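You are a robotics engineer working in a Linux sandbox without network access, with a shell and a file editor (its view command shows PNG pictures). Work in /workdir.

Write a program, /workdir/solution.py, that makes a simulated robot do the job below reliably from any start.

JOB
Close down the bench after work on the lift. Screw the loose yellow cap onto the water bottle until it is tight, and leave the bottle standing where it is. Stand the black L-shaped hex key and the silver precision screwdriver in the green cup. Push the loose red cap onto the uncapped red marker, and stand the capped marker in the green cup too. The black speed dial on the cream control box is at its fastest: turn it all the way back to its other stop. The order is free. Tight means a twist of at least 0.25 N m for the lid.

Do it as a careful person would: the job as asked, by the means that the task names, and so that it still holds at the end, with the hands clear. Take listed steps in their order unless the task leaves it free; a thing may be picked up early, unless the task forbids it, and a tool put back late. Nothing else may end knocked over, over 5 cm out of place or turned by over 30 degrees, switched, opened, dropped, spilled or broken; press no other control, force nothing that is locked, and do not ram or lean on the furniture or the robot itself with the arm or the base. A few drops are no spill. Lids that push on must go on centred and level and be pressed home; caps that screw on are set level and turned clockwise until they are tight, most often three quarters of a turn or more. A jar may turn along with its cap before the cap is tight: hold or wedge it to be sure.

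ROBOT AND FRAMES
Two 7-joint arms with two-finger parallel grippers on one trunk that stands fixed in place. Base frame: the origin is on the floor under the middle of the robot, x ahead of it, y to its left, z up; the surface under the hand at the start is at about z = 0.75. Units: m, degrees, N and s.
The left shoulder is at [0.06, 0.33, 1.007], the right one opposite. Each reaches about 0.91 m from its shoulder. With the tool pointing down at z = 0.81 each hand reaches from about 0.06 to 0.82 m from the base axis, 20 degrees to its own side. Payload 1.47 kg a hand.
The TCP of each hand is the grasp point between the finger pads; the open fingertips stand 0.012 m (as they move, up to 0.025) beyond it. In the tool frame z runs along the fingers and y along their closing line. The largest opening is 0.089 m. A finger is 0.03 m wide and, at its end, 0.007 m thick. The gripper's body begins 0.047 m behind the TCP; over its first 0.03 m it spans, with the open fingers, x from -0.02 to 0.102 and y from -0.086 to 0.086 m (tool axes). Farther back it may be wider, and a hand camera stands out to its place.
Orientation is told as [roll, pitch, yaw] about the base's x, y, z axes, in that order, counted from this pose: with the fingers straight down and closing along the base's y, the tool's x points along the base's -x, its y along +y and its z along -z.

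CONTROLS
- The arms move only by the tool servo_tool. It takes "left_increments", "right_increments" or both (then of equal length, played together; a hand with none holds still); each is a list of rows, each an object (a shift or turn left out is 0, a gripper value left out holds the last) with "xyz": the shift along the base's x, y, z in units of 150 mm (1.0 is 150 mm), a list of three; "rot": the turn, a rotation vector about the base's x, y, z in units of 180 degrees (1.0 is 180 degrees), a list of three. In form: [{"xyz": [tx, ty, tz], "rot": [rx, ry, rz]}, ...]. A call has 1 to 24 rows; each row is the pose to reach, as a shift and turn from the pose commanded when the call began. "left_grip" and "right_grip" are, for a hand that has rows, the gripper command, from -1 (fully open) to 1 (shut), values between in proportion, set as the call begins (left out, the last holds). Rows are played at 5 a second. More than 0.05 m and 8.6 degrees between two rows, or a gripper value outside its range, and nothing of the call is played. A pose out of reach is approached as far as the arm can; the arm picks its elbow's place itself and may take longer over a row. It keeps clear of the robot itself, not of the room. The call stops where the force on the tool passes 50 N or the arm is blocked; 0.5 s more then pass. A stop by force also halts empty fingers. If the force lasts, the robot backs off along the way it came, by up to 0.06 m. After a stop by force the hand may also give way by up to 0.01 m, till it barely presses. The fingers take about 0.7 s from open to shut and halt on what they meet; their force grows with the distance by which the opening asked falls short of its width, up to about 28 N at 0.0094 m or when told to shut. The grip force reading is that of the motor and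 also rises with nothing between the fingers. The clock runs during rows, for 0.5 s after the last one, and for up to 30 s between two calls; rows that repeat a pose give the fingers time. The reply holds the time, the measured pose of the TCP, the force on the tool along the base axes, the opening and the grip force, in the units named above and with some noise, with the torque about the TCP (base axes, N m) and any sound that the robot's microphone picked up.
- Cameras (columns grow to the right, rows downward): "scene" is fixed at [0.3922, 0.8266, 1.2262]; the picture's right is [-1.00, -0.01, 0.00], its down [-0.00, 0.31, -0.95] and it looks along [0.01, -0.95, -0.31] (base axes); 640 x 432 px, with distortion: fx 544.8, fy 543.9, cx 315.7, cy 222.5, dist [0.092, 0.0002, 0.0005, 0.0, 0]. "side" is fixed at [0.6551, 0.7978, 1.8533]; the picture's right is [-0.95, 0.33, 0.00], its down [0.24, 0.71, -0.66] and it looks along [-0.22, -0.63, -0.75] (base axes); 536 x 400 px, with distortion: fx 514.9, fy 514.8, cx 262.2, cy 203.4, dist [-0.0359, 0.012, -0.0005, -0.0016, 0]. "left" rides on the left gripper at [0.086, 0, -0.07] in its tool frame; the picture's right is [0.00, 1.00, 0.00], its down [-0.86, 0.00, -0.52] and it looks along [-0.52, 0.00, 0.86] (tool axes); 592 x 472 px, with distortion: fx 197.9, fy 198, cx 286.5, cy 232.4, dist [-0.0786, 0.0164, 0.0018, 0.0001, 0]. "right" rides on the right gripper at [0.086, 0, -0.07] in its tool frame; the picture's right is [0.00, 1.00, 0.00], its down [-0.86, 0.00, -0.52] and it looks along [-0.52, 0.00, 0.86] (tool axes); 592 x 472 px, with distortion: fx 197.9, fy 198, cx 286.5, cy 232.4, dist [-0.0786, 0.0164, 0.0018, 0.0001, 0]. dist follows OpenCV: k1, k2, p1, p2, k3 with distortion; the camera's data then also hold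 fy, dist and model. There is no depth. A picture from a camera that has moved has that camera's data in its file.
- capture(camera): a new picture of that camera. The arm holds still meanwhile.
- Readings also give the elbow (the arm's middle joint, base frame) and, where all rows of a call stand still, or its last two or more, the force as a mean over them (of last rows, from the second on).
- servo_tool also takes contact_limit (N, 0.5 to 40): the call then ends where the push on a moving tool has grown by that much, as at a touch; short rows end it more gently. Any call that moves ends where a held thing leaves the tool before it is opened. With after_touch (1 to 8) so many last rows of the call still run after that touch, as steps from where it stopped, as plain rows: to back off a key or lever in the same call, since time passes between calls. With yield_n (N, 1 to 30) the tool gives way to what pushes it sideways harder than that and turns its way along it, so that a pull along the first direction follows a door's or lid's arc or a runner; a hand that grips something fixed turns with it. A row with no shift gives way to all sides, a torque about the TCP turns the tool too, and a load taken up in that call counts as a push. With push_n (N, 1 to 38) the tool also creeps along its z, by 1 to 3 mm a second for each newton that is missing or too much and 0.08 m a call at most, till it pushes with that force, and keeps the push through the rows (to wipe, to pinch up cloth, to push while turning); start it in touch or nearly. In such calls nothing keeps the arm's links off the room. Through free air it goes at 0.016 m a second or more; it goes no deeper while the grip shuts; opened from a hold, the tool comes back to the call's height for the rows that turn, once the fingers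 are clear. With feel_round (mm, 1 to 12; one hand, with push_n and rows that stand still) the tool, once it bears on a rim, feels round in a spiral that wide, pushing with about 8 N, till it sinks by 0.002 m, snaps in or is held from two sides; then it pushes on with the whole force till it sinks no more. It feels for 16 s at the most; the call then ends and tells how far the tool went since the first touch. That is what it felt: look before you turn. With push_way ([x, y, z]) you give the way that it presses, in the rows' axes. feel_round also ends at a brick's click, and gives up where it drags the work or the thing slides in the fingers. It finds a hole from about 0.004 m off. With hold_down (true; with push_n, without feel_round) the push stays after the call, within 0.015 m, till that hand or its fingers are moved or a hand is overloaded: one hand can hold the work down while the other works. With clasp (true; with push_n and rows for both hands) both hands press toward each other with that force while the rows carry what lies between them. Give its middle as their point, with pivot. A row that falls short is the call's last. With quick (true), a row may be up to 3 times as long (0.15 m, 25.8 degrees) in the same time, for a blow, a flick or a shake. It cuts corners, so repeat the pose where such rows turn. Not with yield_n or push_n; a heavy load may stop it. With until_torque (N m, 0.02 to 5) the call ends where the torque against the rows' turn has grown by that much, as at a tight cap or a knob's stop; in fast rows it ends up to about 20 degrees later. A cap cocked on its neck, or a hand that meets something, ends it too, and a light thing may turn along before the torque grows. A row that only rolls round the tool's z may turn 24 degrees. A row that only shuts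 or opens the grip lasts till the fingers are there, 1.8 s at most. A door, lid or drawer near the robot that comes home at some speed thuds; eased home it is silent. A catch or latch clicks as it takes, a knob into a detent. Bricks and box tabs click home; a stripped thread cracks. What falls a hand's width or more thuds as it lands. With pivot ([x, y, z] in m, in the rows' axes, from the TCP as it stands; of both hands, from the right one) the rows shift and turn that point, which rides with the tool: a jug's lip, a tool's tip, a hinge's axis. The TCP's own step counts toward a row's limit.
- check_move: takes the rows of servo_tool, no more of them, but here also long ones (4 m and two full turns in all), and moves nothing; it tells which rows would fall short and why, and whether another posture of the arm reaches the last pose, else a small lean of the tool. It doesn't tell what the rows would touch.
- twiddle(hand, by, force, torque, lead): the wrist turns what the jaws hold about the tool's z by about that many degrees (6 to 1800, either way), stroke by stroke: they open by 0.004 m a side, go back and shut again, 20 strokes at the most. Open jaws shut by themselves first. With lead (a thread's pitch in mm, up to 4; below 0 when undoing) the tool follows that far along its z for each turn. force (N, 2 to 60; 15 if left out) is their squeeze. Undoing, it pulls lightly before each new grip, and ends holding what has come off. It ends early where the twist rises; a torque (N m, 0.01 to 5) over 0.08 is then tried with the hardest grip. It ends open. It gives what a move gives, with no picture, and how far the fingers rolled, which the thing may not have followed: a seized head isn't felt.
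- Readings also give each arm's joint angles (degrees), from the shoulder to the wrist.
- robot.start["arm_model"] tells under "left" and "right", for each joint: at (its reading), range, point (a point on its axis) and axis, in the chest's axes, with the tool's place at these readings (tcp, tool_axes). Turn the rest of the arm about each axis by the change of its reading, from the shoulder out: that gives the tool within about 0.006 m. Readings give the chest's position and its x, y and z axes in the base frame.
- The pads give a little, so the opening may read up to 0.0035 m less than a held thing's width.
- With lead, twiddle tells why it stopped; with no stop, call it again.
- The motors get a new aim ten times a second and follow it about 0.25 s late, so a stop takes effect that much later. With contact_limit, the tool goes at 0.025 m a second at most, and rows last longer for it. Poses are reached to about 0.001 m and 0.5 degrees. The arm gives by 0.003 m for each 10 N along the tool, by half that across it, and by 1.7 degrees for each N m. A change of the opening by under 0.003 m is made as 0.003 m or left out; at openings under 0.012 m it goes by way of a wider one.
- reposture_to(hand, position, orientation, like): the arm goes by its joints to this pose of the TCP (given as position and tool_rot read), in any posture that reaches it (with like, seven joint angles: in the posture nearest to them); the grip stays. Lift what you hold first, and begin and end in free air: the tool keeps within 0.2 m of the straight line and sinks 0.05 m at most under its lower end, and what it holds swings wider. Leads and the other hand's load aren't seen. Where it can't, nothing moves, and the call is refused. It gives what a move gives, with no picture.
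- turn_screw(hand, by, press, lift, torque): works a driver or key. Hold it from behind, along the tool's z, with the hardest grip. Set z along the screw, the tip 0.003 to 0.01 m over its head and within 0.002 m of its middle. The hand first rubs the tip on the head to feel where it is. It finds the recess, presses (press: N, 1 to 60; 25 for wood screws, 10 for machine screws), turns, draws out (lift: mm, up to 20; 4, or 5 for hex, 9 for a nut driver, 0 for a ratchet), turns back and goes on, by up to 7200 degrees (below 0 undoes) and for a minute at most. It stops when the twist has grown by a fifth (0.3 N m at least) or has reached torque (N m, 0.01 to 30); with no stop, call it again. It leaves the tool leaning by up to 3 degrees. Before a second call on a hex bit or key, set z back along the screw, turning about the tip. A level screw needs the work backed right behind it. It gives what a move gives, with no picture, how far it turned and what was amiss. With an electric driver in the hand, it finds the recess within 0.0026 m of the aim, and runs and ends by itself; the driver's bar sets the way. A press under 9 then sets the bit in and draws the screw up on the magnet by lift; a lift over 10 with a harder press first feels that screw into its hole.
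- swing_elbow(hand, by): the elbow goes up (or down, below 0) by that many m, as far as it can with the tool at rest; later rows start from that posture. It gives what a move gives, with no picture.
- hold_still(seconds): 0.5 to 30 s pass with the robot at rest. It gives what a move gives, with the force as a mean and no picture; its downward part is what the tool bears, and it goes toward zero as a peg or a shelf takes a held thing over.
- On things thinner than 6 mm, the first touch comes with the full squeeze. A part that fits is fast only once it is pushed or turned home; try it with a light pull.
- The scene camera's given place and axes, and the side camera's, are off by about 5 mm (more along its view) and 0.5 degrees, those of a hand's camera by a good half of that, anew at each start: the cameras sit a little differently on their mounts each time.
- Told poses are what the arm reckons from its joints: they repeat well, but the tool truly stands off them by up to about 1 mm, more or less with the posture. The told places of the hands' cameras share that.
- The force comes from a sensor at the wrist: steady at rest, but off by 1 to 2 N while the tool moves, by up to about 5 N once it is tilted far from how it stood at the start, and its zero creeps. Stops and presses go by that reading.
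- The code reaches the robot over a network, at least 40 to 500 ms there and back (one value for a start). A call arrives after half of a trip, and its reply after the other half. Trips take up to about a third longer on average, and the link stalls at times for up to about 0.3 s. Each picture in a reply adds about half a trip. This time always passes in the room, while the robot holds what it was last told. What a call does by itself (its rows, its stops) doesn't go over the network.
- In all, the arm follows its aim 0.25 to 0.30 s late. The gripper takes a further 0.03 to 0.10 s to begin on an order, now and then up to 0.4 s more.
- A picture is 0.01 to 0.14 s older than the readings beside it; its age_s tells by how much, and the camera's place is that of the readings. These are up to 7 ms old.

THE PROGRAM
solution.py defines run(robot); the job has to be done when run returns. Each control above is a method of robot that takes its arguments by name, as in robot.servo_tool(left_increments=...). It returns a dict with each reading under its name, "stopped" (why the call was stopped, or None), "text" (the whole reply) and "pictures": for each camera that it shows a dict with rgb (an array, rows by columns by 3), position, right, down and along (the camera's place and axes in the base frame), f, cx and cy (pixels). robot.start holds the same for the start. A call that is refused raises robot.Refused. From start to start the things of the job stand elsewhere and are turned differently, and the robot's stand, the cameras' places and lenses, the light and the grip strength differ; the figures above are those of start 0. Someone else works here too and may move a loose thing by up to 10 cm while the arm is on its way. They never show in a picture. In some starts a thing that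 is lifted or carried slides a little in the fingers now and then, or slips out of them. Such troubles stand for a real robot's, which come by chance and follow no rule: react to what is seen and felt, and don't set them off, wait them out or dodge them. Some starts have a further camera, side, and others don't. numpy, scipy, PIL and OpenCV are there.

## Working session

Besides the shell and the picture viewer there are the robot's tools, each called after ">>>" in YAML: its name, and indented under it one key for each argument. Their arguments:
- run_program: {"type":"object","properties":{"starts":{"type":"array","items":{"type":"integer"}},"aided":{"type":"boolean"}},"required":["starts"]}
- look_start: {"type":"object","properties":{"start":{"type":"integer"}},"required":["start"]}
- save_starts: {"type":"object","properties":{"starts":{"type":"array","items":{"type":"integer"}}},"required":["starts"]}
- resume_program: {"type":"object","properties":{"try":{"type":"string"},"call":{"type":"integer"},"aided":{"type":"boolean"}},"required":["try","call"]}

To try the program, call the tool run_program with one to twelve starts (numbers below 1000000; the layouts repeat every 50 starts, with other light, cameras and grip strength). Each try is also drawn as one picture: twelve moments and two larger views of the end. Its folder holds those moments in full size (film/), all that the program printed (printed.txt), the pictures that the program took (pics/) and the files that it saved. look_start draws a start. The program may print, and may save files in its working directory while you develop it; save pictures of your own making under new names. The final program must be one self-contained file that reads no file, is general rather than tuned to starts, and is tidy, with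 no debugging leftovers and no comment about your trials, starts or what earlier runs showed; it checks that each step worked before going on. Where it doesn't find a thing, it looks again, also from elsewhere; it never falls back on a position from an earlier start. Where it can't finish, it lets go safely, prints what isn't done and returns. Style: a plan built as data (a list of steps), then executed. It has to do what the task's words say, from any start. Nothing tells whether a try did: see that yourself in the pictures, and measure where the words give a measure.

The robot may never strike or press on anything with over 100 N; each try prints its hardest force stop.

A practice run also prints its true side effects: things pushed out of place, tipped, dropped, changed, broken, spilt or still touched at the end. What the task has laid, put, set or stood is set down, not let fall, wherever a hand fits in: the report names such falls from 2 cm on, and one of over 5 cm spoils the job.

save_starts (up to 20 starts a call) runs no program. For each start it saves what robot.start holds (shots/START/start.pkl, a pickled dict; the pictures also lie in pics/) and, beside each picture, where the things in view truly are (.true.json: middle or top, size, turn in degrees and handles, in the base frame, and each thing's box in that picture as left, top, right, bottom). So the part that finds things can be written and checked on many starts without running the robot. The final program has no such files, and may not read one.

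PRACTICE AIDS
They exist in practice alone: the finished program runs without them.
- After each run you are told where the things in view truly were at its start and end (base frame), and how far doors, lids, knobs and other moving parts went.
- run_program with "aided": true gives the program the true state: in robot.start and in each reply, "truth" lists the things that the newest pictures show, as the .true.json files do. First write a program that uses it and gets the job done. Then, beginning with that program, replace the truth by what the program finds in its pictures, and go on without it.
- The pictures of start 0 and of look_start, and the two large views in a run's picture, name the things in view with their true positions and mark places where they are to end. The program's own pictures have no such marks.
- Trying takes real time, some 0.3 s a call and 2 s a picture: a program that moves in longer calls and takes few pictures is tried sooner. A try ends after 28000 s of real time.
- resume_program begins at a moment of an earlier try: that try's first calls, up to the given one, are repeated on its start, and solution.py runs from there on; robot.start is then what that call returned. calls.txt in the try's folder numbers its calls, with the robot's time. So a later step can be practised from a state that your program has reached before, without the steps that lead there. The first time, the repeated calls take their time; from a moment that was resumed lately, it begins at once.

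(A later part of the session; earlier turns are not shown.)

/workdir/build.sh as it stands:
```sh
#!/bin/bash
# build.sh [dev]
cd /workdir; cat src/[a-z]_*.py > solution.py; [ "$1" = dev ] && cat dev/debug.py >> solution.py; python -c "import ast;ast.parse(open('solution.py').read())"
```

View /tmp/a.png

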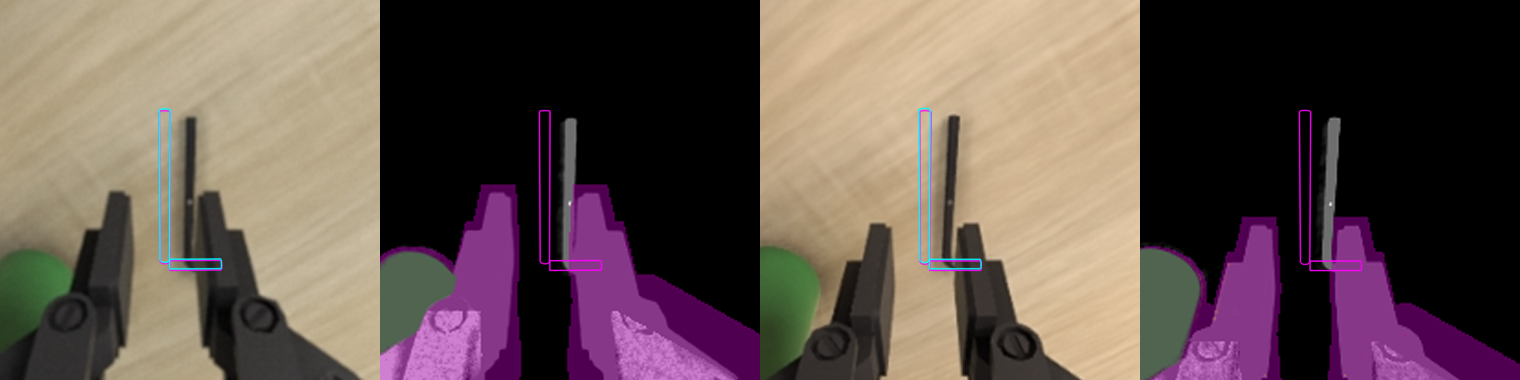

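```bash
cd /workdir; ./build.sh; wc -l solution.py; awk 'length>120' solution.py | wc -l; grep -n "truth\|open(\|pickle\|imwrite\|DEV" solution.py; python -m pyflakes solution.py 2>/dev/null; grep -n "#" solution.py | grep -v "^[0-9]*: *# ----" | cut -c1-150; cp solution.py dev/final_candidate_1.py
```

```text
2342 solution.py
0
140:# Spheres that fill the right arm with all joints at zero: the carrying joint, the place from the shoulder, the radius.
163:        self.roll = np.sign(self.axes[6] @ self.tcp[:3, 2])         # which way the last joint turns the tool
275:    rests: list                 # the poses in which it can rest on the bench at the origin
277:    least_first_match: float = 0.0      # where it was not known to be
279:    telltale: object = None     # the pieces of it without which it is something else
352:BENCH = (0.2, 0.92, -0.62, 0.62)        # the part of the bench that is searched: x from, to, y from, to
353:WITHIN_REACH = 0.9                      # from the base axis
354:WOOD = np.array([1.1, 1.0, 0.78])       # the hue of the bench top, to which each picture is balanced
356:NOISE = 0.6                             # of a cue in one pixel, allowing for the errors that neighbours share
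397:# Edges of a finger's outline: from, to (x, y outward of the pad, z from the tip) and which way is outside.
957:ALOFT = 1.15            # from this height of the TCP on, an arm may swing freely over all that is on the bench
1335:                self.rig.call("hold_still", seconds=3.0)        # it has to lie still before it is looked for
1444:    along: tuple            # the place on its axis
1445:    lean: tuple             # the fingers' lean toward its free end, degrees
1446:    free_end: float         # 1 or -1: the way along its axis to the end that sticks out of the hand
1460:UPRIGHT_HOLDS = {"lid": (0.0055, 50.0), "cap": (0.023, 25.0)}       # the fingertips' height, the most lean
1461:PLAY = 0.016                                                        # by which the fingers open wider than a thing
1462:WELL_INSIDE = 0.13                                                  # from the bench's edge, where a load is carried
1463:HOLLOW = 0.2                                                        # the least hollowness of an open end
1694:SNUG, TIGHT, TIGHTEN_TO = 0.2, 0.3, 0.4     # N m on the lid
1695:LEAST_TURN = 100.0                          # a lid that binds within fewer degrees is cocked
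1926:            well &= self.rig.opening(hand) < WIDTHS["lid"] + 0.001      # a cocked lid holds the fingers wider
2313:PASSES, ATTEMPTS = 3, 4     # through the plan, and at each step that is not done in a pass
```

>>> run_program:
  starts: [30,31,32,33,34,35,36,37,38,39]
  aided: false

```text
start 30: the program ran to its end; ended at 548 s after 276 calls; force stops 0; side effects: none; picture: runs/039_start30/film.png
truly, at the start (base frame, m): water bottle middle [0.308, -0.178, 0.856], turned 118.0 degrees; hex key middle [0.391, 0.276, 0.752], turned 164.0 degrees; plastic cup middle [0.434, 0.142, 0.8], turned 116.0 degrees; permanent marker middle [0.399, 0.05, 0.759], turned -90.0 degrees; precision screwdriver middle [0.446, -0.179, 0.759], turned -121.0 degrees; speed dial middle [0.692, 0.047, 0.804], turned to 70.0 degrees (shut 0.0, open 70.0); marker cap middle [0.32, 0.211, 0.773], turned -90.0 degrees; short test block middle [0.6, 0.25, 0.787], turned -93.0 degrees
truly, at the end (base frame, m): water bottle middle [0.308, -0.178, 0.856], turned 117.0 degrees; hex key middle [0.438, 0.155, 0.799], turned -95.0 degrees; plastic cup middle [0.434, 0.143, 0.8], turned 115.0 degrees; permanent marker middle [0.424, 0.13, 0.813], turned 170.0 degrees; precision screwdriver middle [0.445, 0.163, 0.84], turned 90.0 degrees; speed dial middle [0.692, 0.047, 0.804], turned to -0.0 degrees (shut 0.0, open 70.0); network plug tab middle [0.384, -0.609, 0.77], turned to -0.0 degrees (shut 0.0, open 14.0); network plug middle [0.384, -0.608, 0.762], turned -174.0 degrees; ctrl key middle [0.38, -0.651, 0.774], slid to -0.0 (shut 0.0, open 0.002); shift key middle [0.399, -0.658, 0.774], slid to -0.0 (shut 0.0, open 0.002); fn key middle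 [0.382, -0.672, 0.774], slid to -0.0 (shut 0.0, open 0.002); caps key middle [0.417, -0.651, 0.774], slid to -0.0 (shut 0.0, open 0.002); tab key middle [0.435, -0.647, 0.774], slid to -0.0 (shut 0.0, open 0.002); super key middle [0.384, -0.69, 0.774], slid to -0.0 (shut 0.0, open 0.002); lid middle [0.308, -0.178, 0.96], turned 95.0 degrees; backtick key middle [0.453, -0.64, 0.774], slid to -0.0 (shut 0.0, open 0.002)
truly, parts that move: speed dial turns from 0 (shut) to 70 (open) degrees: 70 at the start, -0 to 70 on the way, -0 at the end; power switch turns from 0 (shut) to 20 (open) degrees: 20 at the start, 20 to 20 on the way, 20 at the end; down button slides from 0 (shut) to 3 (open) mm: -0 at the start, -0 to -0 on the way, -0 at the end; probe button slides from 0 (shut) to 3 (open) mm: -0 at the start, -0 to -0 on the way, -0 at the end; up button slides from 0 (shut) to 3 (open) mm: -0 at the start, -0 to -0 on the way, -0 at the end; cycle button slides from 0 (shut) to 3 (open) mm: -0 at the start, -0 to -0 on the way, -0 at the end; emergency stop slides from 0 (shut) to 7 (open) mm: 0 at the start, 0 to 0 on the way, 0 at the end; backtick key slides from 0 (shut) to 2 (open) mm: -0 at the start, -0 to -0 on the way, -0 at the end
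stand the hex key in the cup: the key slipped from the fingers
done: screw the lid onto the bottle
done: turn the speed dial to slow
done: stand the hex key in the cup
done: stand the screwdriver in the cup
done: push the cap onto the marker
done: stand the marker in the cup

start 31: the program ran to its end; ended at 1142 s after 574 calls; force stops 0; side effects: none; picture: runs/039_start31/film.png
truly, at the start (base frame, m): water bottle middle [0.399, -0.055, 0.856], turned -23.0 degrees; hex key middle [0.55, 0.415, 0.752], turned -101.0 degrees; plastic cup middle [0.4, 0.182, 0.8], turned -156.0 degrees; permanent marker middle [0.449, 0.1, 0.759], turned -90.0 degrees; precision screwdriver middle [0.395, -0.21, 0.759], turned 86.0 degrees; speed dial middle [0.742, 0.097, 0.804], turned to 70.0 degrees (shut 0.0, open 70.0); marker cap middle [0.37, 0.261, 0.773], turned -90.0 degrees; usb stick middle [0.614, -0.017, 0.754], turned -20.0 degrees
truly, at the end (base frame, m): water bottle middle [0.399, -0.055, 0.856], turned -23.0 degrees; hex key middle [0.383, 0.183, 0.796], turned -175.0 degrees; plastic cup middle [0.38, 0.185, 0.8], turned -159.0 degrees; permanent marker middle [0.373, 0.203, 0.817], turned -60.0 degrees; precision screwdriver middle [0.387, 0.169, 0.834], turned -86.0 degrees; speed dial middle [0.742, 0.098, 0.804], turned to -0.0 degrees (shut 0.0, open 70.0); network plug tab middle [0.434, -0.559, 0.77], turned to -0.0 degrees (shut 0.0, open 14.0); ctrl key middle [0.43, -0.601, 0.774], slid to -0.0 (shut 0.0, open 0.002); network plug middle [0.434, -0.558, 0.762], turned -174.0 degrees; fn key middle [0.432, -0.622, 0.774], slid to -0.0 (shut 0.0, open 0.002); shift key middle [0.449, -0.608, 0.774], slid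 to -0.0 (shut 0.0, open 0.002); super key middle [0.434, -0.64, 0.774], slid to -0.0 (shut 0.0, open 0.002); caps key middle [0.467, -0.601, 0.774], slid to -0.0 (shut 0.0, open 0.002); z key middle [0.453, -0.638, 0.774], slid to -0.0 (shut 0.0, open 0.002); alt key middle [0.436, -0.659, 0.774], slid to -0.0 (shut 0.0, open 0.002); tab key middle [0.485, -0.597, 0.774], slid to -0.0 (shut 0.0, open 0.002)
truly, parts that move: speed dial turns from 0 (shut) to 70 (open) degrees: 70 at the start, -0 to 70 on the way, -0 at the end; power switch turns from 0 (shut) to 20 (open) degrees: 20 at the start, 20 to 20 on the way, 20 at the end; down button slides from 0 (shut) to 3 (open) mm: -0 at the start, -0 to -0 on the way, -0 at the end; probe button slides from 0 (shut) to 3 (open) mm: -0 at the start, -0 to -0 on the way, -0 at the end; up button slides from 0 (shut) to 3 (open) mm: -0 at the start, -0 to -0 on the way, -0 at the end; ctrl key slides from 0 (shut) to 2 (open) mm: -0 at the start, -0 to -0 on the way, -0 at the end; backtick key slides from 0 (shut) to 2 (open) mm: -0 at the start, -0 to -0 on the way, -0 at the end; tab key slides from 0 (shut) to 2 (open) mm: -0 at the start, -0 to -0 on the way, -0 at the end
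push the cap onto the marker: found no way to pick up the cap
push the cap onto the marker: found no way to pick up the cap
done: screw the lid onto the bottle
done: turn the speed dial to slow
done: stand the hex key in the cup
done: stand the screwdriver in the cup
done: push the cap onto the marker
done: stand the marker in the cup

start 32: the program ran to its end; ended at 490 s after 228 calls; force stops 0; side effects: none; picture: runs/039_start32/film.png
truly, at the start (base frame, m): water bottle middle [0.407, -0.141, 0.856], turned -3.0 degrees; hex key middle [0.455, 0.377, 0.752], turned 127.0 degrees; plastic cup middle [0.53, -0.136, 0.8], turned 78.0 degrees; permanent marker middle [0.449, 0.05, 0.759], turned -90.0 degrees; precision screwdriver middle [0.514, -0.231, 0.759], turned -13.0 degrees; speed dial middle [0.742, 0.047, 0.804], turned to 70.0 degrees (shut 0.0, open 70.0); marker cap middle [0.37, 0.211, 0.773], turned -90.0 degrees
truly, at the end (base frame, m): water bottle middle [0.407, -0.141, 0.856], turned -4.0 degrees; hex key middle [0.513, -0.14, 0.801], turned -5.0 degrees; plastic cup middle [0.53, -0.136, 0.8], turned 78.0 degrees; permanent marker middle [0.527, -0.152, 0.813], turned -40.0 degrees; precision screwdriver middle [0.544, -0.15, 0.835], turned -69.0 degrees; speed dial middle [0.741, 0.047, 0.804], turned to -0.0 degrees (shut 0.0, open 70.0); network plug tab middle [0.434, -0.609, 0.77], turned to -0.0 degrees (shut 0.0, open 14.0); network plug middle [0.434, -0.608, 0.762], turned -174.0 degrees; ctrl key middle [0.43, -0.651, 0.774], slid to -0.0 (shut 0.0, open 0.002); fn key middle [0.432, -0.672, 0.774], slid to -0.0 (shut 0.0, open 0.002); shift key middle [0.449, -0.658, 0.774], slid to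 -0.0 (shut 0.0, open 0.002); caps key middle [0.467, -0.651, 0.774], slid to -0.0 (shut 0.0, open 0.002); super key middle [0.434, -0.69, 0.774], slid to -0.0 (shut 0.0, open 0.002); tab key middle [0.485, -0.647, 0.774], slid to -0.0 (shut 0.0, open 0.002); z key middle [0.453, -0.688, 0.774], slid to -0.0 (shut 0.0, open 0.002); a key middle [0.47, -0.677, 0.774], slid to -0.0 (shut 0.0, open 0.002)
truly, parts that move: speed dial turns from 0 (shut) to 70 (open) degrees: 70 at the start, -0 to 70 on the way, -0 at the end; power switch turns from 0 (shut) to 20 (open) degrees: 20 at the start, 20 to 20 on the way, 20 at the end; down button slides from 0 (shut) to 3 (open) mm: -0 at the start, -0 to -0 on the way, -0 at the end; backtick key slides from 0 (shut) to 2 (open) mm: -0 at the start, -0 to -0 on the way, -0 at the end; ctrl key slides from 0 (shut) to 2 (open) mm: -0 at the start, -0 to -0 on the way, -0 at the end; probe button slides from 0 (shut) to 3 (open) mm: -0 at the start, -0 to -0 on the way, -0 at the end; up button slides from 0 (shut) to 3 (open) mm: -0 at the start, -0 to -0 on the way, -0 at the end; cycle button slides from 0 (shut) to 3 (open) mm: -0 at the start, -0 to -0 on the way, -0 at the end
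done: screw the lid onto the bottle
done: turn the speed dial to slow
done: stand the hex key in the cup
done: stand the screwdriver in the cup
done: push the cap onto the marker
done: stand the marker in the cup

start 33: the program ran to its end; ended at 594 s after 285 calls; force stops 0; side effects: none; picture: runs/039_start33/film.png
truly, at the start (base frame, m): water bottle middle [0.477, 0.131, 0.856], turned -22.0 degrees; hex key middle [0.504, 0.296, 0.752], turned -57.0 degrees; plastic cup middle [0.57, 0.1, 0.8], turned -90.0 degrees; permanent marker middle [0.449, 0.05, 0.759], turned -90.0 degrees; precision screwdriver middle [0.464, -0.077, 0.759], turned 33.0 degrees; speed dial middle [0.742, 0.047, 0.804], turned to 70.0 degrees (shut 0.0, open 70.0); marker cap middle [0.37, 0.211, 0.773], turned -90.0 degrees
truly, at the end (base frame, m): water bottle middle [0.477, 0.131, 0.856], turned -23.0 degrees; hex key middle [0.587, 0.098, 0.798], turned 139.0 degrees; plastic cup middle [0.58, 0.1, 0.8], turned -103.0 degrees; permanent marker middle [0.563, 0.114, 0.818], turned -66.0 degrees; precision screwdriver middle [0.594, 0.086, 0.838], turned -20.0 degrees; speed dial middle [0.743, 0.046, 0.804], turned to -0.0 degrees (shut 0.0, open 70.0); network plug tab middle [0.434, -0.609, 0.77], turned to -0.0 degrees (shut 0.0, open 14.0); network plug middle [0.434, -0.608, 0.762], turned -174.0 degrees; ctrl key middle [0.43, -0.651, 0.774], slid to -0.0 (shut 0.0, open 0.002); fn key middle [0.432, -0.672, 0.774], slid to -0.0 (shut 0.0, open 0.002); shift key middle [0.449, -0.658, 0.774], slid to -0.0 (shut 0.0, open 0.002); caps key middle [0.467, -0.651, 0.774], slid to -0.0 (shut 0.0, open 0.002); super key middle [0.434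, -0.69, 0.774], slid to -0.0 (shut 0.0, open 0.002); tab key middle [0.485, -0.647, 0.774], slid to -0.0 (shut 0.0, open 0.002); z key middle [0.452, -0.688, 0.774], slid to -0.0 (shut 0.0, open 0.002); a key middle [0.47, -0.677, 0.774], slid to -0.0 (shut 0.0, open 0.002)
truly, parts that move: speed dial turns from 0 (shut) to 70 (open) degrees: 70 at the start, -0 to 70 on the way, -0 at the end; power switch turns from 0 (shut) to 20 (open) degrees: 20 at the start, 20 to 20 on the way, 20 at the end; down button slides from 0 (shut) to 3 (open) mm: -0 at the start, -0 to -0 on the way, -0 at the end; backtick key slides from 0 (shut) to 2 (open) mm: -0 at the start, -0 to -0 on the way, -0 at the end; ctrl key slides from 0 (shut) to 2 (open) mm: -0 at the start, -0 to -0 on the way, -0 at the end; probe button slides from 0 (shut) to 3 (open) mm: -0 at the start, -0 to -0 on the way, -0 at the end; up button slides from 0 (shut) to 3 (open) mm: -0 at the start, -0 to -0 on the way, -0 at the end; cycle button slides from 0 (shut) to 3 (open) mm: -0 at the start, -0 to -0 on the way, -0 at the end
stand the marker in the cup: could not take aim at the cup
done: screw the lid onto the bottle
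done: turn the speed dial to slow
done: stand the hex key in the cup
done: stand the screwdriver in the cup
done: push the cap onto the marker
done: stand the marker in the cup

start 34: the program ran to its end; ended at 477 s after 237 calls; force stops 0; side effects: none; picture: runs/039_start34/film.png
truly, at the start (base frame, m): water bottle middle [0.28, -0.139, 0.856], turned 109.0 degrees; hex key middle [0.359, 0.273, 0.752], turned 111.0 degrees; plastic cup middle [0.484, 0.114, 0.8], turned 90.0 degrees; permanent marker middle [0.399, 0.0, 0.759], turned -90.0 degrees; precision screwdriver middle [0.387, -0.26, 0.759], turned 73.0 degrees; speed dial middle [0.692, -0.003, 0.804], turned to 70.0 degrees (shut 0.0, open 70.0); marker cap middle [0.32, 0.161, 0.773], turned -90.0 degrees
truly, at the end (base frame, m): water bottle middle [0.28, -0.139, 0.856], turned 108.0 degrees; hex key middle [0.477, 0.116, 0.802], turned -41.0 degrees; plastic cup middle [0.484, 0.114, 0.8], turned 90.0 degrees; permanent marker middle [0.473, 0.106, 0.813], turned 127.0 degrees; precision screwdriver middle [0.496, 0.122, 0.837], turned 65.0 degrees; speed dial middle [0.692, -0.003, 0.804], turned to -0.0 degrees (shut 0.0, open 70.0); network plug tab middle [0.384, -0.659, 0.77], turned to -0.0 degrees (shut 0.0, open 14.0); network plug middle [0.384, -0.658, 0.762], turned -174.0 degrees; ctrl key middle [0.38, -0.701, 0.774], slid to -0.0 (shut 0.0, open 0.002); shift key middle [0.399, -0.708, 0.774], slid to -0.0 (shut 0.0, open 0.002); caps key middle [0.417, -0.701, 0.774], slid to -0.0 (shut 0.0, open 0.002); fn key middle [0.382, -0.722, 0.774], slid to -0.0 (shut 0.0, open 0.002); tab key middle [0.435, -0.697, 0.774], slid to -0.0 (shut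 0.0, open 0.002); backtick key middle [0.453, -0.69, 0.774], slid to -0.0 (shut 0.0, open 0.002); super key middle [0.384, -0.74, 0.774], slid to -0.0 (shut 0.0, open 0.002); esc key middle [0.469, -0.688, 0.774], slid to -0.0 (shut 0.0, open 0.002)
truly, parts that move: speed dial turns from 0 (shut) to 70 (open) degrees: 70 at the start, -0 to 70 on the way, -0 at the end; power switch turns from 0 (shut) to 20 (open) degrees: 20 at the start, 20 to 20 on the way, 20 at the end; down button slides from 0 (shut) to 3 (open) mm: -0 at the start, -0 to -0 on the way, -0 at the end; up button slides from 0 (shut) to 3 (open) mm: -0 at the start, -0 to -0 on the way, -0 at the end; probe button slides from 0 (shut) to 3 (open) mm: -0 at the start, -0 to -0 on the way, -0 at the end; cycle button slides from 0 (shut) to 3 (open) mm: -0 at the start, -0 to -0 on the way, -0 at the end; emergency stop slides from 0 (shut) to 7 (open) mm: 0 at the start, 0 to 0 on the way, 0 at the end; backtick key slides from 0 (shut) to 2 (open) mm: -0 at the start, -0 to -0 on the way, -0 at the end
done: screw the lid onto the bottle
done: turn the speed dial to slow
done: stand the hex key in the cup
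done: stand the screwdriver in the cup
done: push the cap onto the marker
done: stand the marker in the cup

start 35: the program ran to its end; ended at 483 s after 240 calls; force stops 0; side effects: none; picture: runs/039_start35/film.png
truly, at the start (base frame, m): water bottle middle [0.323, 0.023, 0.856], turned -37.0 degrees; hex key middle [0.389, 0.342, 0.752], turned 79.0 degrees; plastic cup middle [0.492, -0.039, 0.8], turned 89.0 degrees; permanent marker middle [0.399, 0.1, 0.759], turned -90.0 degrees; precision screwdriver middle [0.442, -0.226, 0.759], turned -136.0 degrees; speed dial middle [0.692, 0.097, 0.804], turned to 70.0 degrees (shut 0.0, open 70.0); marker cap middle [0.32, 0.261, 0.773], turned -90.0 degrees; short test block middle [0.6, 0.3, 0.787], turned -93.0 degrees
truly, at the end (base frame, m): water bottle middle [0.323, 0.023, 0.856], turned -37.0 degrees; hex key middle [0.496, -0.046, 0.798], turned 129.0 degrees; plastic cup middle [0.492, -0.039, 0.8], turned 89.0 degrees; permanent marker middle [0.477, -0.025, 0.817], turned -111.0 degrees; precision screwdriver middle [0.506, -0.037, 0.837], turned -77.0 degrees; speed dial middle [0.692, 0.096, 0.804], turned to -0.0 degrees (shut 0.0, open 70.0); network plug tab middle [0.384, -0.559, 0.77], turned to -0.0 degrees (shut 0.0, open 14.0); ctrl key middle [0.38, -0.601, 0.774], slid to -0.0 (shut 0.0, open 0.002); network plug middle [0.384, -0.558, 0.762], turned -174.0 degrees; fn key middle [0.382, -0.622, 0.774], slid to -0.0 (shut 0.0, open 0.002); shift key middle [0.399, -0.608, 0.774], slid to -0.0 (shut 0.0, open 0.002); caps key middle [0.417, -0.601, 0.774], slid to -0.0 (shut 0.0, open 0.002); super key middle [0.384, -0.64, 0.774], slid to -0.0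 (shut 0.0, open 0.002); tab key middle [0.435, -0.597, 0.774], slid to -0.0 (shut 0.0, open 0.002); z key middle [0.402, -0.638, 0.774], slid to -0.0 (shut 0.0, open 0.002); a key middle [0.42, -0.627, 0.774], slid to -0.0 (shut 0.0, open 0.002)
truly, parts that move: speed dial turns from 0 (shut) to 70 (open) degrees: 70 at the start, -0 to 70 on the way, -0 at the end; power switch turns from 0 (shut) to 20 (open) degrees: 20 at the start, 20 to 20 on the way, 20 at the end; down button slides from 0 (shut) to 3 (open) mm: -0 at the start, -0 to -0 on the way, -0 at the end; probe button slides from 0 (shut) to 3 (open) mm: -0 at the start, -0 to -0 on the way, -0 at the end; up button slides from 0 (shut) to 3 (open) mm: -0 at the start, -0 to -0 on the way, -0 at the end; cycle button slides from 0 (shut) to 3 (open) mm: -0 at the start, -0 to -0 on the way, -0 at the end; backtick key slides from 0 (shut) to 2 (open) mm: -0 at the start, -0 to -0 on the way, -0 at the end; tab key slides from 0 (shut) to 2 (open) mm: -0 at the start, -0 to -0 on the way, -0 at the end
done: screw the lid onto the bottle
done: turn the speed dial to slow
done: stand the hex key in the cup
done: stand the screwdriver in the cup
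done: push the cap onto the marker
done: stand the marker in the cup

start 36: the program ran to its end; ended at 870 s after 466 calls; force stops 0; side effects: none; picture: runs/039_start36/film.png
truly, at the start (base frame, m): water bottle middle [0.516, 0.014, 0.856], turned -166.0 degrees; hex key middle [0.408, 0.396, 0.752], turned -152.0 degrees; plastic cup middle [0.385, 0.201, 0.8], turned -100.0 degrees; permanent marker middle [0.399, 0.05, 0.759], turned -90.0 degrees; precision screwdriver middle [0.351, -0.175, 0.759], turned 10.0 degrees; speed dial middle [0.692, 0.047, 0.804], turned to 70.0 degrees (shut 0.0, open 70.0); marker cap middle [0.32, 0.211, 0.773], turned -90.0 degrees
truly, at the end (base frame, m): water bottle middle [0.517, 0.015, 0.856], turned -166.0 degrees; hex key middle [0.384, 0.219, 0.801], turned -99.0 degrees; plastic cup middle [0.385, 0.201, 0.8], turned -100.0 degrees; permanent marker middle [0.395, 0.219, 0.818], turned -20.0 degrees; precision screwdriver middle [0.382, 0.188, 0.837], turned 93.0 degrees; speed dial middle [0.693, 0.047, 0.804], turned to -0.0 degrees (shut 0.0, open 70.0); network plug tab middle [0.384, -0.609, 0.77], turned to -0.0 degrees (shut 0.0, open 14.0); network plug middle [0.384, -0.608, 0.762], turned -174.0 degrees; ctrl key middle [0.38, -0.651, 0.774], slid to -0.0 (shut 0.0, open 0.002); shift key middle [0.399, -0.658, 0.774], slid to -0.0 (shut 0.0, open 0.002); fn key middle [0.382, -0.672, 0.774], slid to -0.0 (shut 0.0, open 0.002); caps key middle [0.417, -0.651, 0.774], slid to -0.0 (shut 0.0, open 0.002); tab key middle [0.435, -0.647, 0.774], slid to -0.0 (shut 0.0, open 0.002); super key middle [0.384, -0.69, 0.774], slid to -0.0 (shut 0.0, open 0.002); backtick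 key middle [0.453, -0.64, 0.774], slid to -0.0 (shut 0.0, open 0.002); z key middle [0.403, -0.688, 0.774], slid to -0.0 (shut 0.0, open 0.002)
truly, parts that move: speed dial turns from 0 (shut) to 70 (open) degrees: 70 at the start, -0 to 70 on the way, -0 at the end; power switch turns from 0 (shut) to 20 (open) degrees: 20 at the start, 20 to 20 on the way, 20 at the end; down button slides from 0 (shut) to 3 (open) mm: -0 at the start, -0 to -0 on the way, -0 at the end; probe button slides from 0 (shut) to 3 (open) mm: -0 at the start, -0 to -0 on the way, -0 at the end; up button slides from 0 (shut) to 3 (open) mm: -0 at the start, -0 to -0 on the way, -0 at the end; cycle button slides from 0 (shut) to 3 (open) mm: -0 at the start, -0 to -0 on the way, -0 at the end; emergency stop slides from 0 (shut) to 7 (open) mm: 0 at the start, 0 to 0 on the way, 0 at the end; esc key slides from 0 (shut) to 2 (open) mm: -0 at the start, -0 to -0 on the way, -0 at the end
push the cap onto the marker: found no way to pick up the cap
push the cap onto the marker: found no way to pick up the cap
push the cap onto the marker: found no way to pick up the cap
push the cap onto the marker: found no way to pick up the cap
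push the cap onto the marker: the marker slipped from the fingers
done: screw the lid onto the bottle
done: turn the speed dial to slow
done: stand the hex key in the cup
done: stand the screwdriver in the cup
done: push the cap onto the marker
done: stand the marker in the cup

start 37: the program ran to its end; ended at 559 s after 275 calls; force stops 0; side effects: none; picture: runs/039_start37/film.png
truly, at the start (base frame, m): water bottle middle [0.494, -0.06, 0.856], turned 90.0 degrees; hex key middle [0.355, 0.329, 0.752], turned -125.0 degrees; plastic cup middle [0.415, 0.153, 0.8], turned 79.0 degrees; permanent marker middle [0.399, 0.05, 0.759], turned -90.0 degrees; precision screwdriver middle [0.343, -0.182, 0.759], turned -112.0 degrees; speed dial middle [0.692, 0.047, 0.804], turned to 70.0 degrees (shut 0.0, open 70.0); marker cap middle [0.32, 0.211, 0.773], turned -90.0 degrees; usb stick middle [0.564, -0.067, 0.754], turned -20.0 degrees; lid middle [0.6, -0.15, 0.756], turned -90.0 degrees
truly, at the end (base frame, m): water bottle middle [0.494, -0.059, 0.856], turned 90.0 degrees; hex key middle [0.412, 0.143, 0.799], turned 84.0 degrees; plastic cup middle [0.415, 0.153, 0.8], turned 79.0 degrees; permanent marker middle [0.421, 0.173, 0.817], turned 159.0 degrees; precision screwdriver middle [0.416, 0.139, 0.837], turned -123.0 degrees; speed dial middle [0.692, 0.047, 0.804], turned to -0.0 degrees (shut 0.0, open 70.0); network plug tab middle [0.384, -0.609, 0.77], turned to -0.0 degrees (shut 0.0, open 14.0); network plug middle [0.384, -0.608, 0.762], turned -174.0 degrees; ctrl key middle [0.38, -0.651, 0.774], slid to -0.0 (shut 0.0, open 0.002); shift key middle [0.399, -0.658, 0.774], slid to -0.0 (shut 0.0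, open 0.002); fn key middle [0.382, -0.672, 0.774], slid to -0.0 (shut 0.0, open 0.002); caps key middle [0.417, -0.651, 0.774], slid to -0.0 (shut 0.0, open 0.002); tab key middle [0.435, -0.647, 0.774], slid to -0.0 (shut 0.0, open 0.002); super key middle [0.384, -0.69, 0.774], slid to -0.0 (shut 0.0, open 0.002); backtick key middle [0.453, -0.64, 0.774], slid to -0.0 (shut 0.0, open 0.002); z key middle [0.402, -0.688, 0.774], slid to -0.0 (shut 0.0, open 0.002)
truly, parts that move: speed dial turns from 0 (shut) to 70 (open) degrees: 70 at the start, -0 to 70 on the way, -0 at the end; power switch turns from 0 (shut) to 20 (open) degrees: 20 at the start, 20 to 20 on the way, 20 at the end; down button slides from 0 (shut) to 3 (open) mm: -0 at the start, -0 to -0 on the way, -0 at the end; probe button slides from 0 (shut) to 3 (open) mm: -0 at the start, -0 to -0 on the way, -0 at the end; up button slides from 0 (shut) to 3 (open) mm: -0 at the start, -0 to -0 on the way, -0 at the end; cycle button slides from 0 (shut) to 3 (open) mm: -0 at the start, -0 to -0 on the way, -0 at the end; emergency stop slides from 0 (shut) to 7 (open) mm: 0 at the start, 0 to 0 on the way, 0 at the end; backtick key slides from 0 (shut) to 2 (open) mm: -0 at the start, -0 to -0 on the way, -0 at the end
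done: screw the lid onto the bottle
done: turn the speed dial to slow
done: stand the hex key in the cup
done: stand the screwdriver in the cup
done: push the cap onto the marker
done: stand the marker in the cup

start 38: the program ran to its end; ended at 494 s after 242 calls; force stops 0; side effects: none; picture: runs/039_start38/film.png
truly, at the start (base frame, m): water bottle middle [0.411, -0.074, 0.856], turned -135.0 degrees; hex key middle [0.309, 0.18, 0.752], turned 37.0 degrees; plastic cup middle [0.507, 0.261, 0.8], turned 26.0 degrees; permanent marker middle [0.399, 0.1, 0.759], turned -90.0 degrees; precision screwdriver middle [0.307, -0.148, 0.759], turned 63.0 degrees; speed dial middle [0.692, 0.097, 0.804], turned to 70.0 degrees (shut 0.0, open 70.0); usb stick middle [0.564, -0.017, 0.754], turned -20.0 degrees; lid middle [0.6, -0.1, 0.756], turned -90.0 degrees; marker cap middle [0.32, 0.261, 0.773], turned -90.0 degrees
truly, at the end (base frame, m): water bottle middle [0.411, -0.074, 0.856], turned -136.0 degrees; hex key middle [0.509, 0.264, 0.796], turned -86.0 degrees; plastic cup middle [0.507, 0.261, 0.8], turned 26.0 degrees; permanent marker middle [0.492, 0.263, 0.813], turned -157.0 degrees; precision screwdriver middle [0.512, 0.281, 0.836], turned 84.0 degrees; speed dial middle [0.692, 0.097, 0.804], turned to 0.0 degrees (shut 0.0, open 70.0); network plug tab middle [0.384, -0.559, 0.77], turned to -0.0 degrees (shut 0.0, open 14.0); ctrl key middle [0.38, -0.601, 0.774], slid to -0.0 (shut 0.0, open 0.002); network plug middle [0.384, -0.558, 0.762], turned -174.0 degrees; fn key middle [0.382, -0.622, 0.774], slid to -0.0 (shut 0.0, open 0.002); shift key middle [0.399, -0.608, 0.774], slid to -0.0 (shut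 0.0, open 0.002); caps key middle [0.417, -0.601, 0.774], slid to -0.0 (shut 0.0, open 0.002); super key middle [0.384, -0.64, 0.774], slid to -0.0 (shut 0.0, open 0.002); tab key middle [0.435, -0.597, 0.774], slid to -0.0 (shut 0.0, open 0.002); z key middle [0.402, -0.638, 0.774], slid to -0.0 (shut 0.0, open 0.002); a key middle [0.42, -0.627, 0.774], slid to -0.0 (shut 0.0, open 0.002)
truly, parts that move: speed dial turns from 0 (shut) to 70 (open) degrees: 70 at the start, -0 to 70 on the way, 0 at the end; power switch turns from 0 (shut) to 20 (open) degrees: 20 at the start, 20 to 20 on the way, 20 at the end; down button slides from 0 (shut) to 3 (open) mm: -0 at the start, -0 to -0 on the way, -0 at the end; probe button slides from 0 (shut) to 3 (open) mm: -0 at the start, -0 to -0 on the way, -0 at the end; up button slides from 0 (shut) to 3 (open) mm: -0 at the start, -0 to -0 on the way, -0 at the end; esc key slides from 0 (shut) to 2 (open) mm: -0 at the start, -0 to -0 on the way, -0 at the end; backtick key slides from 0 (shut) to 2 (open) mm: -0 at the start, -0 to -0 on the way, -0 at the end; tab key slides from 0 (shut) to 2 (open) mm: -0 at the start, -0 to -0 on the way, -0 at the end
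done: screw the lid onto the bottle
done: turn the speed dial to slow
done: stand the hex key in the cup
done: stand the screwdriver in the cup
done: push the cap onto the marker
done: stand the marker in the cup

start 39: the program ran to its end; ended at 482 s after 233 calls; force stops 0; side effects: none; picture: runs/039_start39/film.png
truly, at the start (base frame, m): water bottle middle [0.352, -0.097, 0.856], turned 135.0 degrees; hex key middle [0.564, 0.203, 0.752], turned -22.0 degrees; plastic cup middle [0.443, 0.131, 0.8], turned 40.0 degrees; permanent marker middle [0.449, 0.0, 0.759], turned -90.0 degrees; precision screwdriver middle [0.46, -0.287, 0.759], turned 96.0 degrees; speed dial middle [0.742, -0.003, 0.804], turned to 70.0 degrees (shut 0.0, open 70.0); marker cap middle [0.37, 0.161, 0.773], turned -90.0 degrees; usb stick middle [0.614, -0.117, 0.754], turned -20.0 degrees
truly, at the end (base frame, m): water bottle middle [0.352, -0.097, 0.856], turned 137.0 degrees; hex key middle [0.438, 0.14, 0.798], turned -39.0 degrees; plastic cup middle [0.443, 0.129, 0.8], turned 40.0 degrees; permanent marker middle [0.442, 0.139, 0.813], turned 52.0 degrees; precision screwdriver middle [0.464, 0.118, 0.841], turned -40.0 degrees; speed dial middle [0.741, -0.003, 0.804], turned to -0.0 degrees (shut 0.0, open 70.0); network plug tab middle [0.434, -0.659, 0.77], turned to -0.0 degrees (shut 0.0, open 14.0); network plug middle [0.434, -0.658, 0.762], turned -174.0 degrees; ctrl key middle [0.43, -0.701, 0.774], slid to -0.0 (shut 0.0, open 0.002); shift key middle [0.449, -0.708, 0.774], slid to -0.0 (shut 0.0, open 0.002); fn key middle [0.432, -0.722, 0.774], slid to -0.0 (shut 0.0, open 0.002); caps key middle [0.467, -0.701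, 0.774], slid to -0.0 (shut 0.0, open 0.002); tab key middle [0.485, -0.697, 0.774], slid to -0.0 (shut 0.0, open 0.002); super key middle [0.434, -0.74, 0.774], slid to -0.0 (shut 0.0, open 0.002); backtick key middle [0.503, -0.69, 0.774], slid to -0.0 (shut 0.0, open 0.002); z key middle [0.452, -0.738, 0.774], slid to -0.0 (shut 0.0, open 0.002)
truly, parts that move: speed dial turns from 0 (shut) to 70 (open) degrees: 70 at the start, -0 to 70 on the way, -0 at the end; power switch turns from 0 (shut) to 20 (open) degrees: 20 at the start, 20 to 20 on the way, 20 at the end; down button slides from 0 (shut) to 3 (open) mm: -0 at the start, -0 to -0 on the way, -0 at the end; probe button slides from 0 (shut) to 3 (open) mm: -0 at the start, -0 to -0 on the way, -0 at the end; up button slides from 0 (shut) to 3 (open) mm: -0 at the start, -0 to -0 on the way, -0 at the end; cycle button slides from 0 (shut) to 3 (open) mm: -0 at the start, -0 to -0 on the way, -0 at the end; emergency stop slides from 0 (shut) to 7 (open) mm: 0 at the start, 0 to 0 on the way, 0 at the end; backtick key slides from 0 (shut) to 2 (open) mm: -0 at the start, -0 to -0 on the way, -0 at the end
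done: screw the lid onto the bottle
done: turn the speed dial to slow
done: stand the hex key in the cup
done: stand the screwdriver in the cup
done: push the cap onto the marker
done: stand the marker in the cup
```

```bash
cd /workdir; ls runs/039_start31 runs/039_start31/film; python - <<'E'
import cv2,numpy as np,glob
ims=[]
for s in range(30,40):
    f=sorted(glob.glob(f'runs/039_start{s}/film/*'))
    im=cv2.imread([x for x in f if 'end' not in x][-1]); print(s,im.shape,end='; ')
    h,w=im.shape[:2]; c=im[int(.3*h):,int(.25*w):int(.85*w)]
    c=cv2.resize(c,(384,302)); cv2.putText(c,str(s),(5,25),0,0.8,(0,0,255),2); ims.append(c)
ims+=[ims[0]*0]*2
cv2.imwrite('/tmp/a.png',np.vstack([np.hstack(ims[k:k+4]) for k in (0,4,8)]))
E
```

```text
runs/039_start31:
calls.txt
film
film.png
pics
printed.txt
solution.py

runs/039_start31/film:
00_0s.png
01_51s.png
02_93s.png
03_137s.png
04_208s.png
05_291s.png
06_369s.png
07_511s.png
08_703s.png
09_865s.png
10_1012s.png
11_1142s.png
30 (400, 640, 3); 31 (400, 640, 3); 32 (400, 640, 3); 33 (400, 640, 3); 34 (400, 640, 3); 35 (400, 640, 3); 36 (400, 640, 3); 37 (400, 640, 3); 38 (400, 640, 3); 39 (400, 640, 3); 
```

View /tmp/a.png

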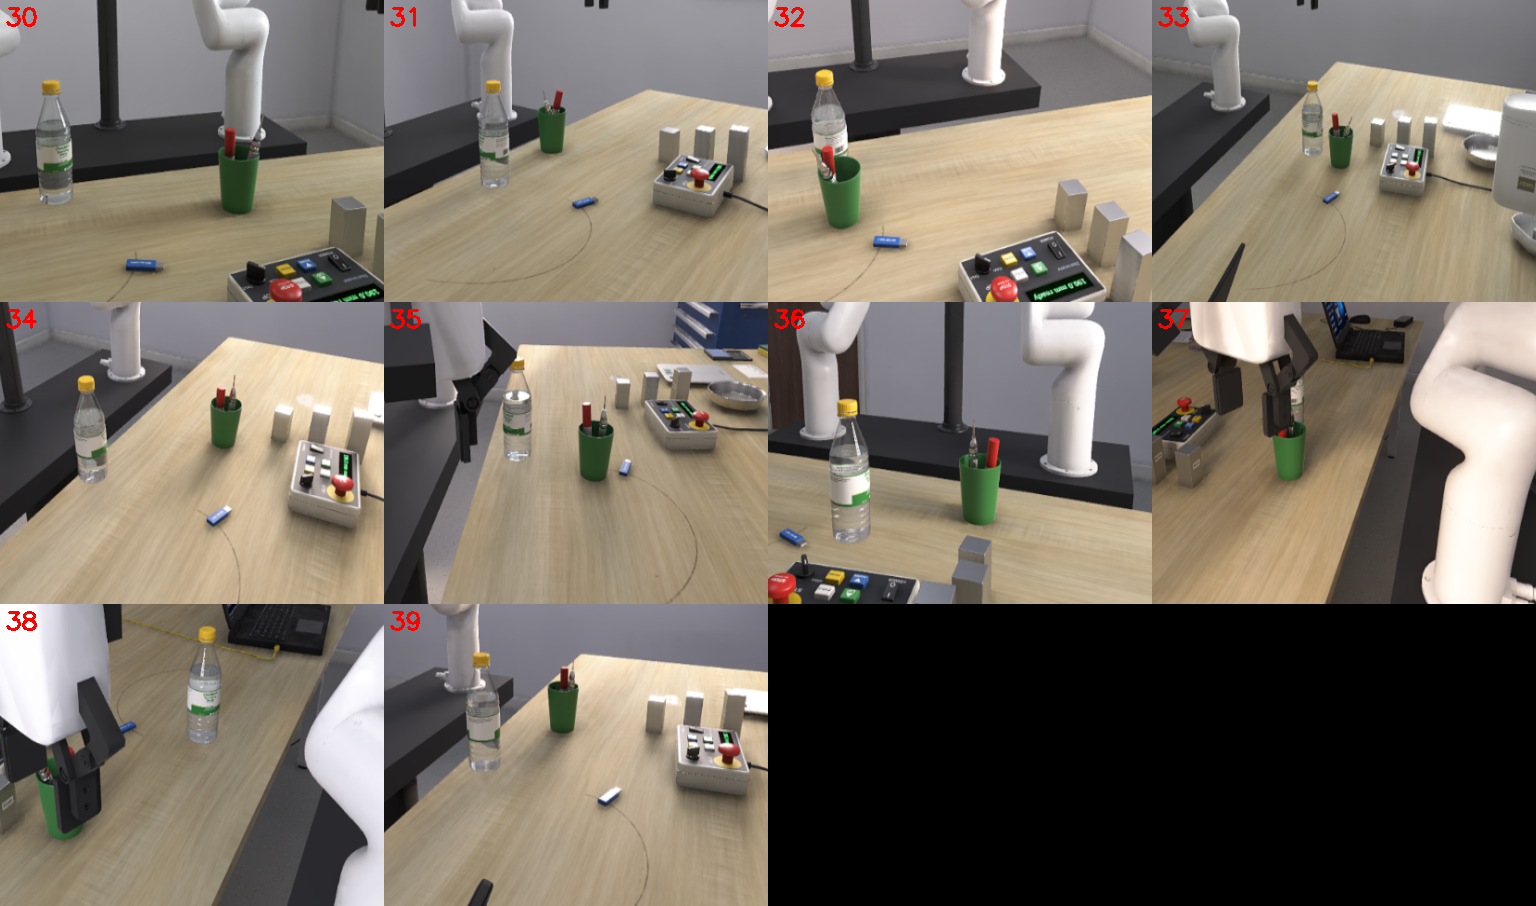

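View /workdir/runs/039_start31/film.png

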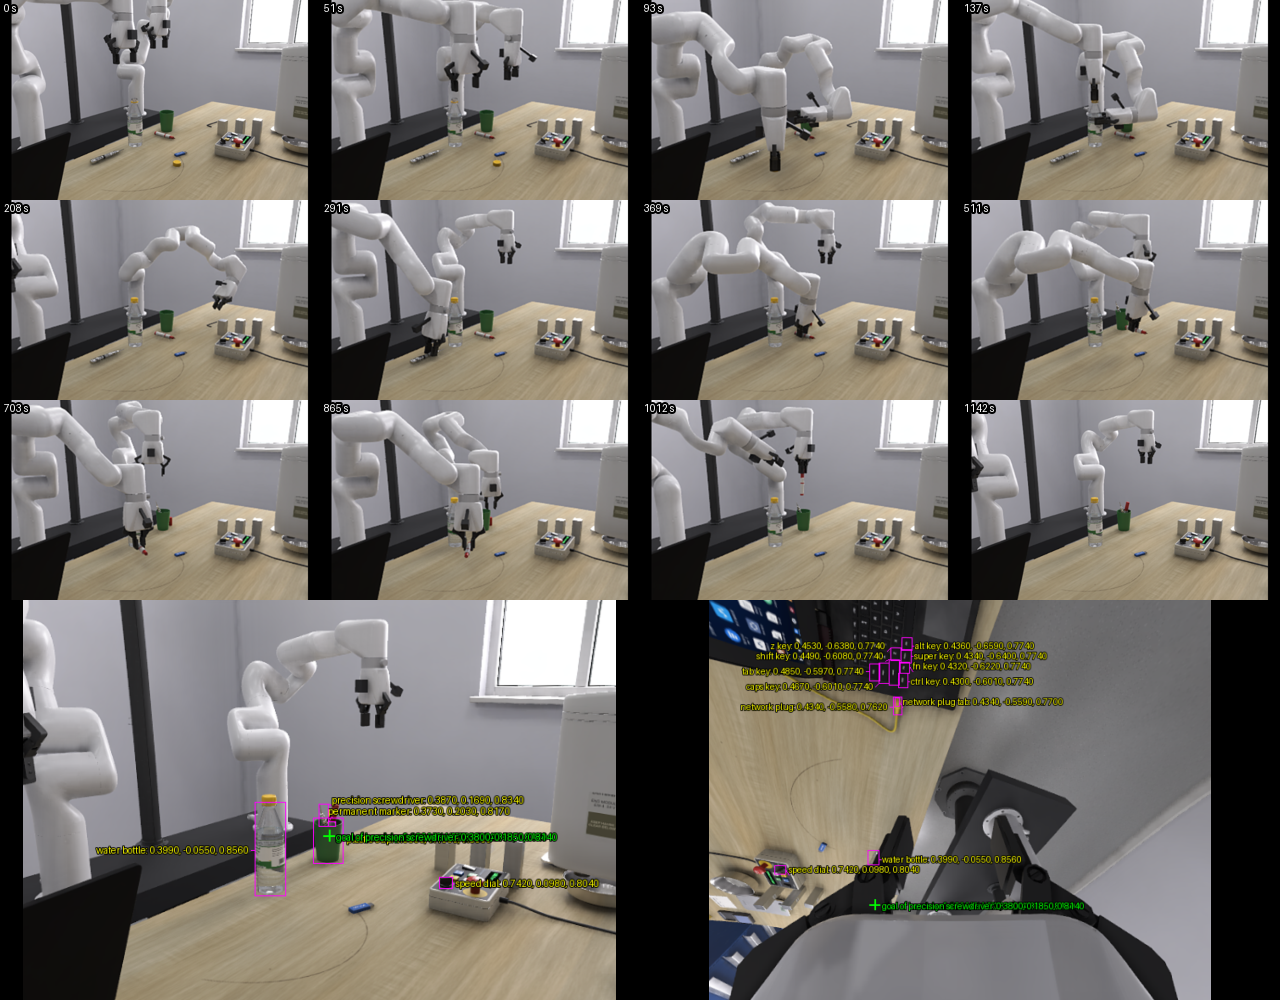

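```bash
cd /workdir; ls; cmp solution.py dev/final_candidate_1.py && echo same; wc -l solution.py src/*.py; cat build.sh; ls -d try* runs* 2>/dev/null | tail -5
```

```text
build.sh
dev
pics
runs
shots
solution.py
src
start0
same
  2342 solution.py
   234 src/a_geometry.py
   113 src/b_shapes.py
   526 src/c_vision.py
   233 src/d_motion.py
   330 src/e_bench.py
   253 src/f_handling.py
   653 src/g_job.py
  4684 total
#!/bin/bash
# build.sh [dev]
cd /workdir; cat src/[a-z]_*.py > solution.py; [ "$1" = dev ] && cat dev/debug.py >> solution.py; python -c "import ast;ast.parse(open('solution.py').read())"
runs
```

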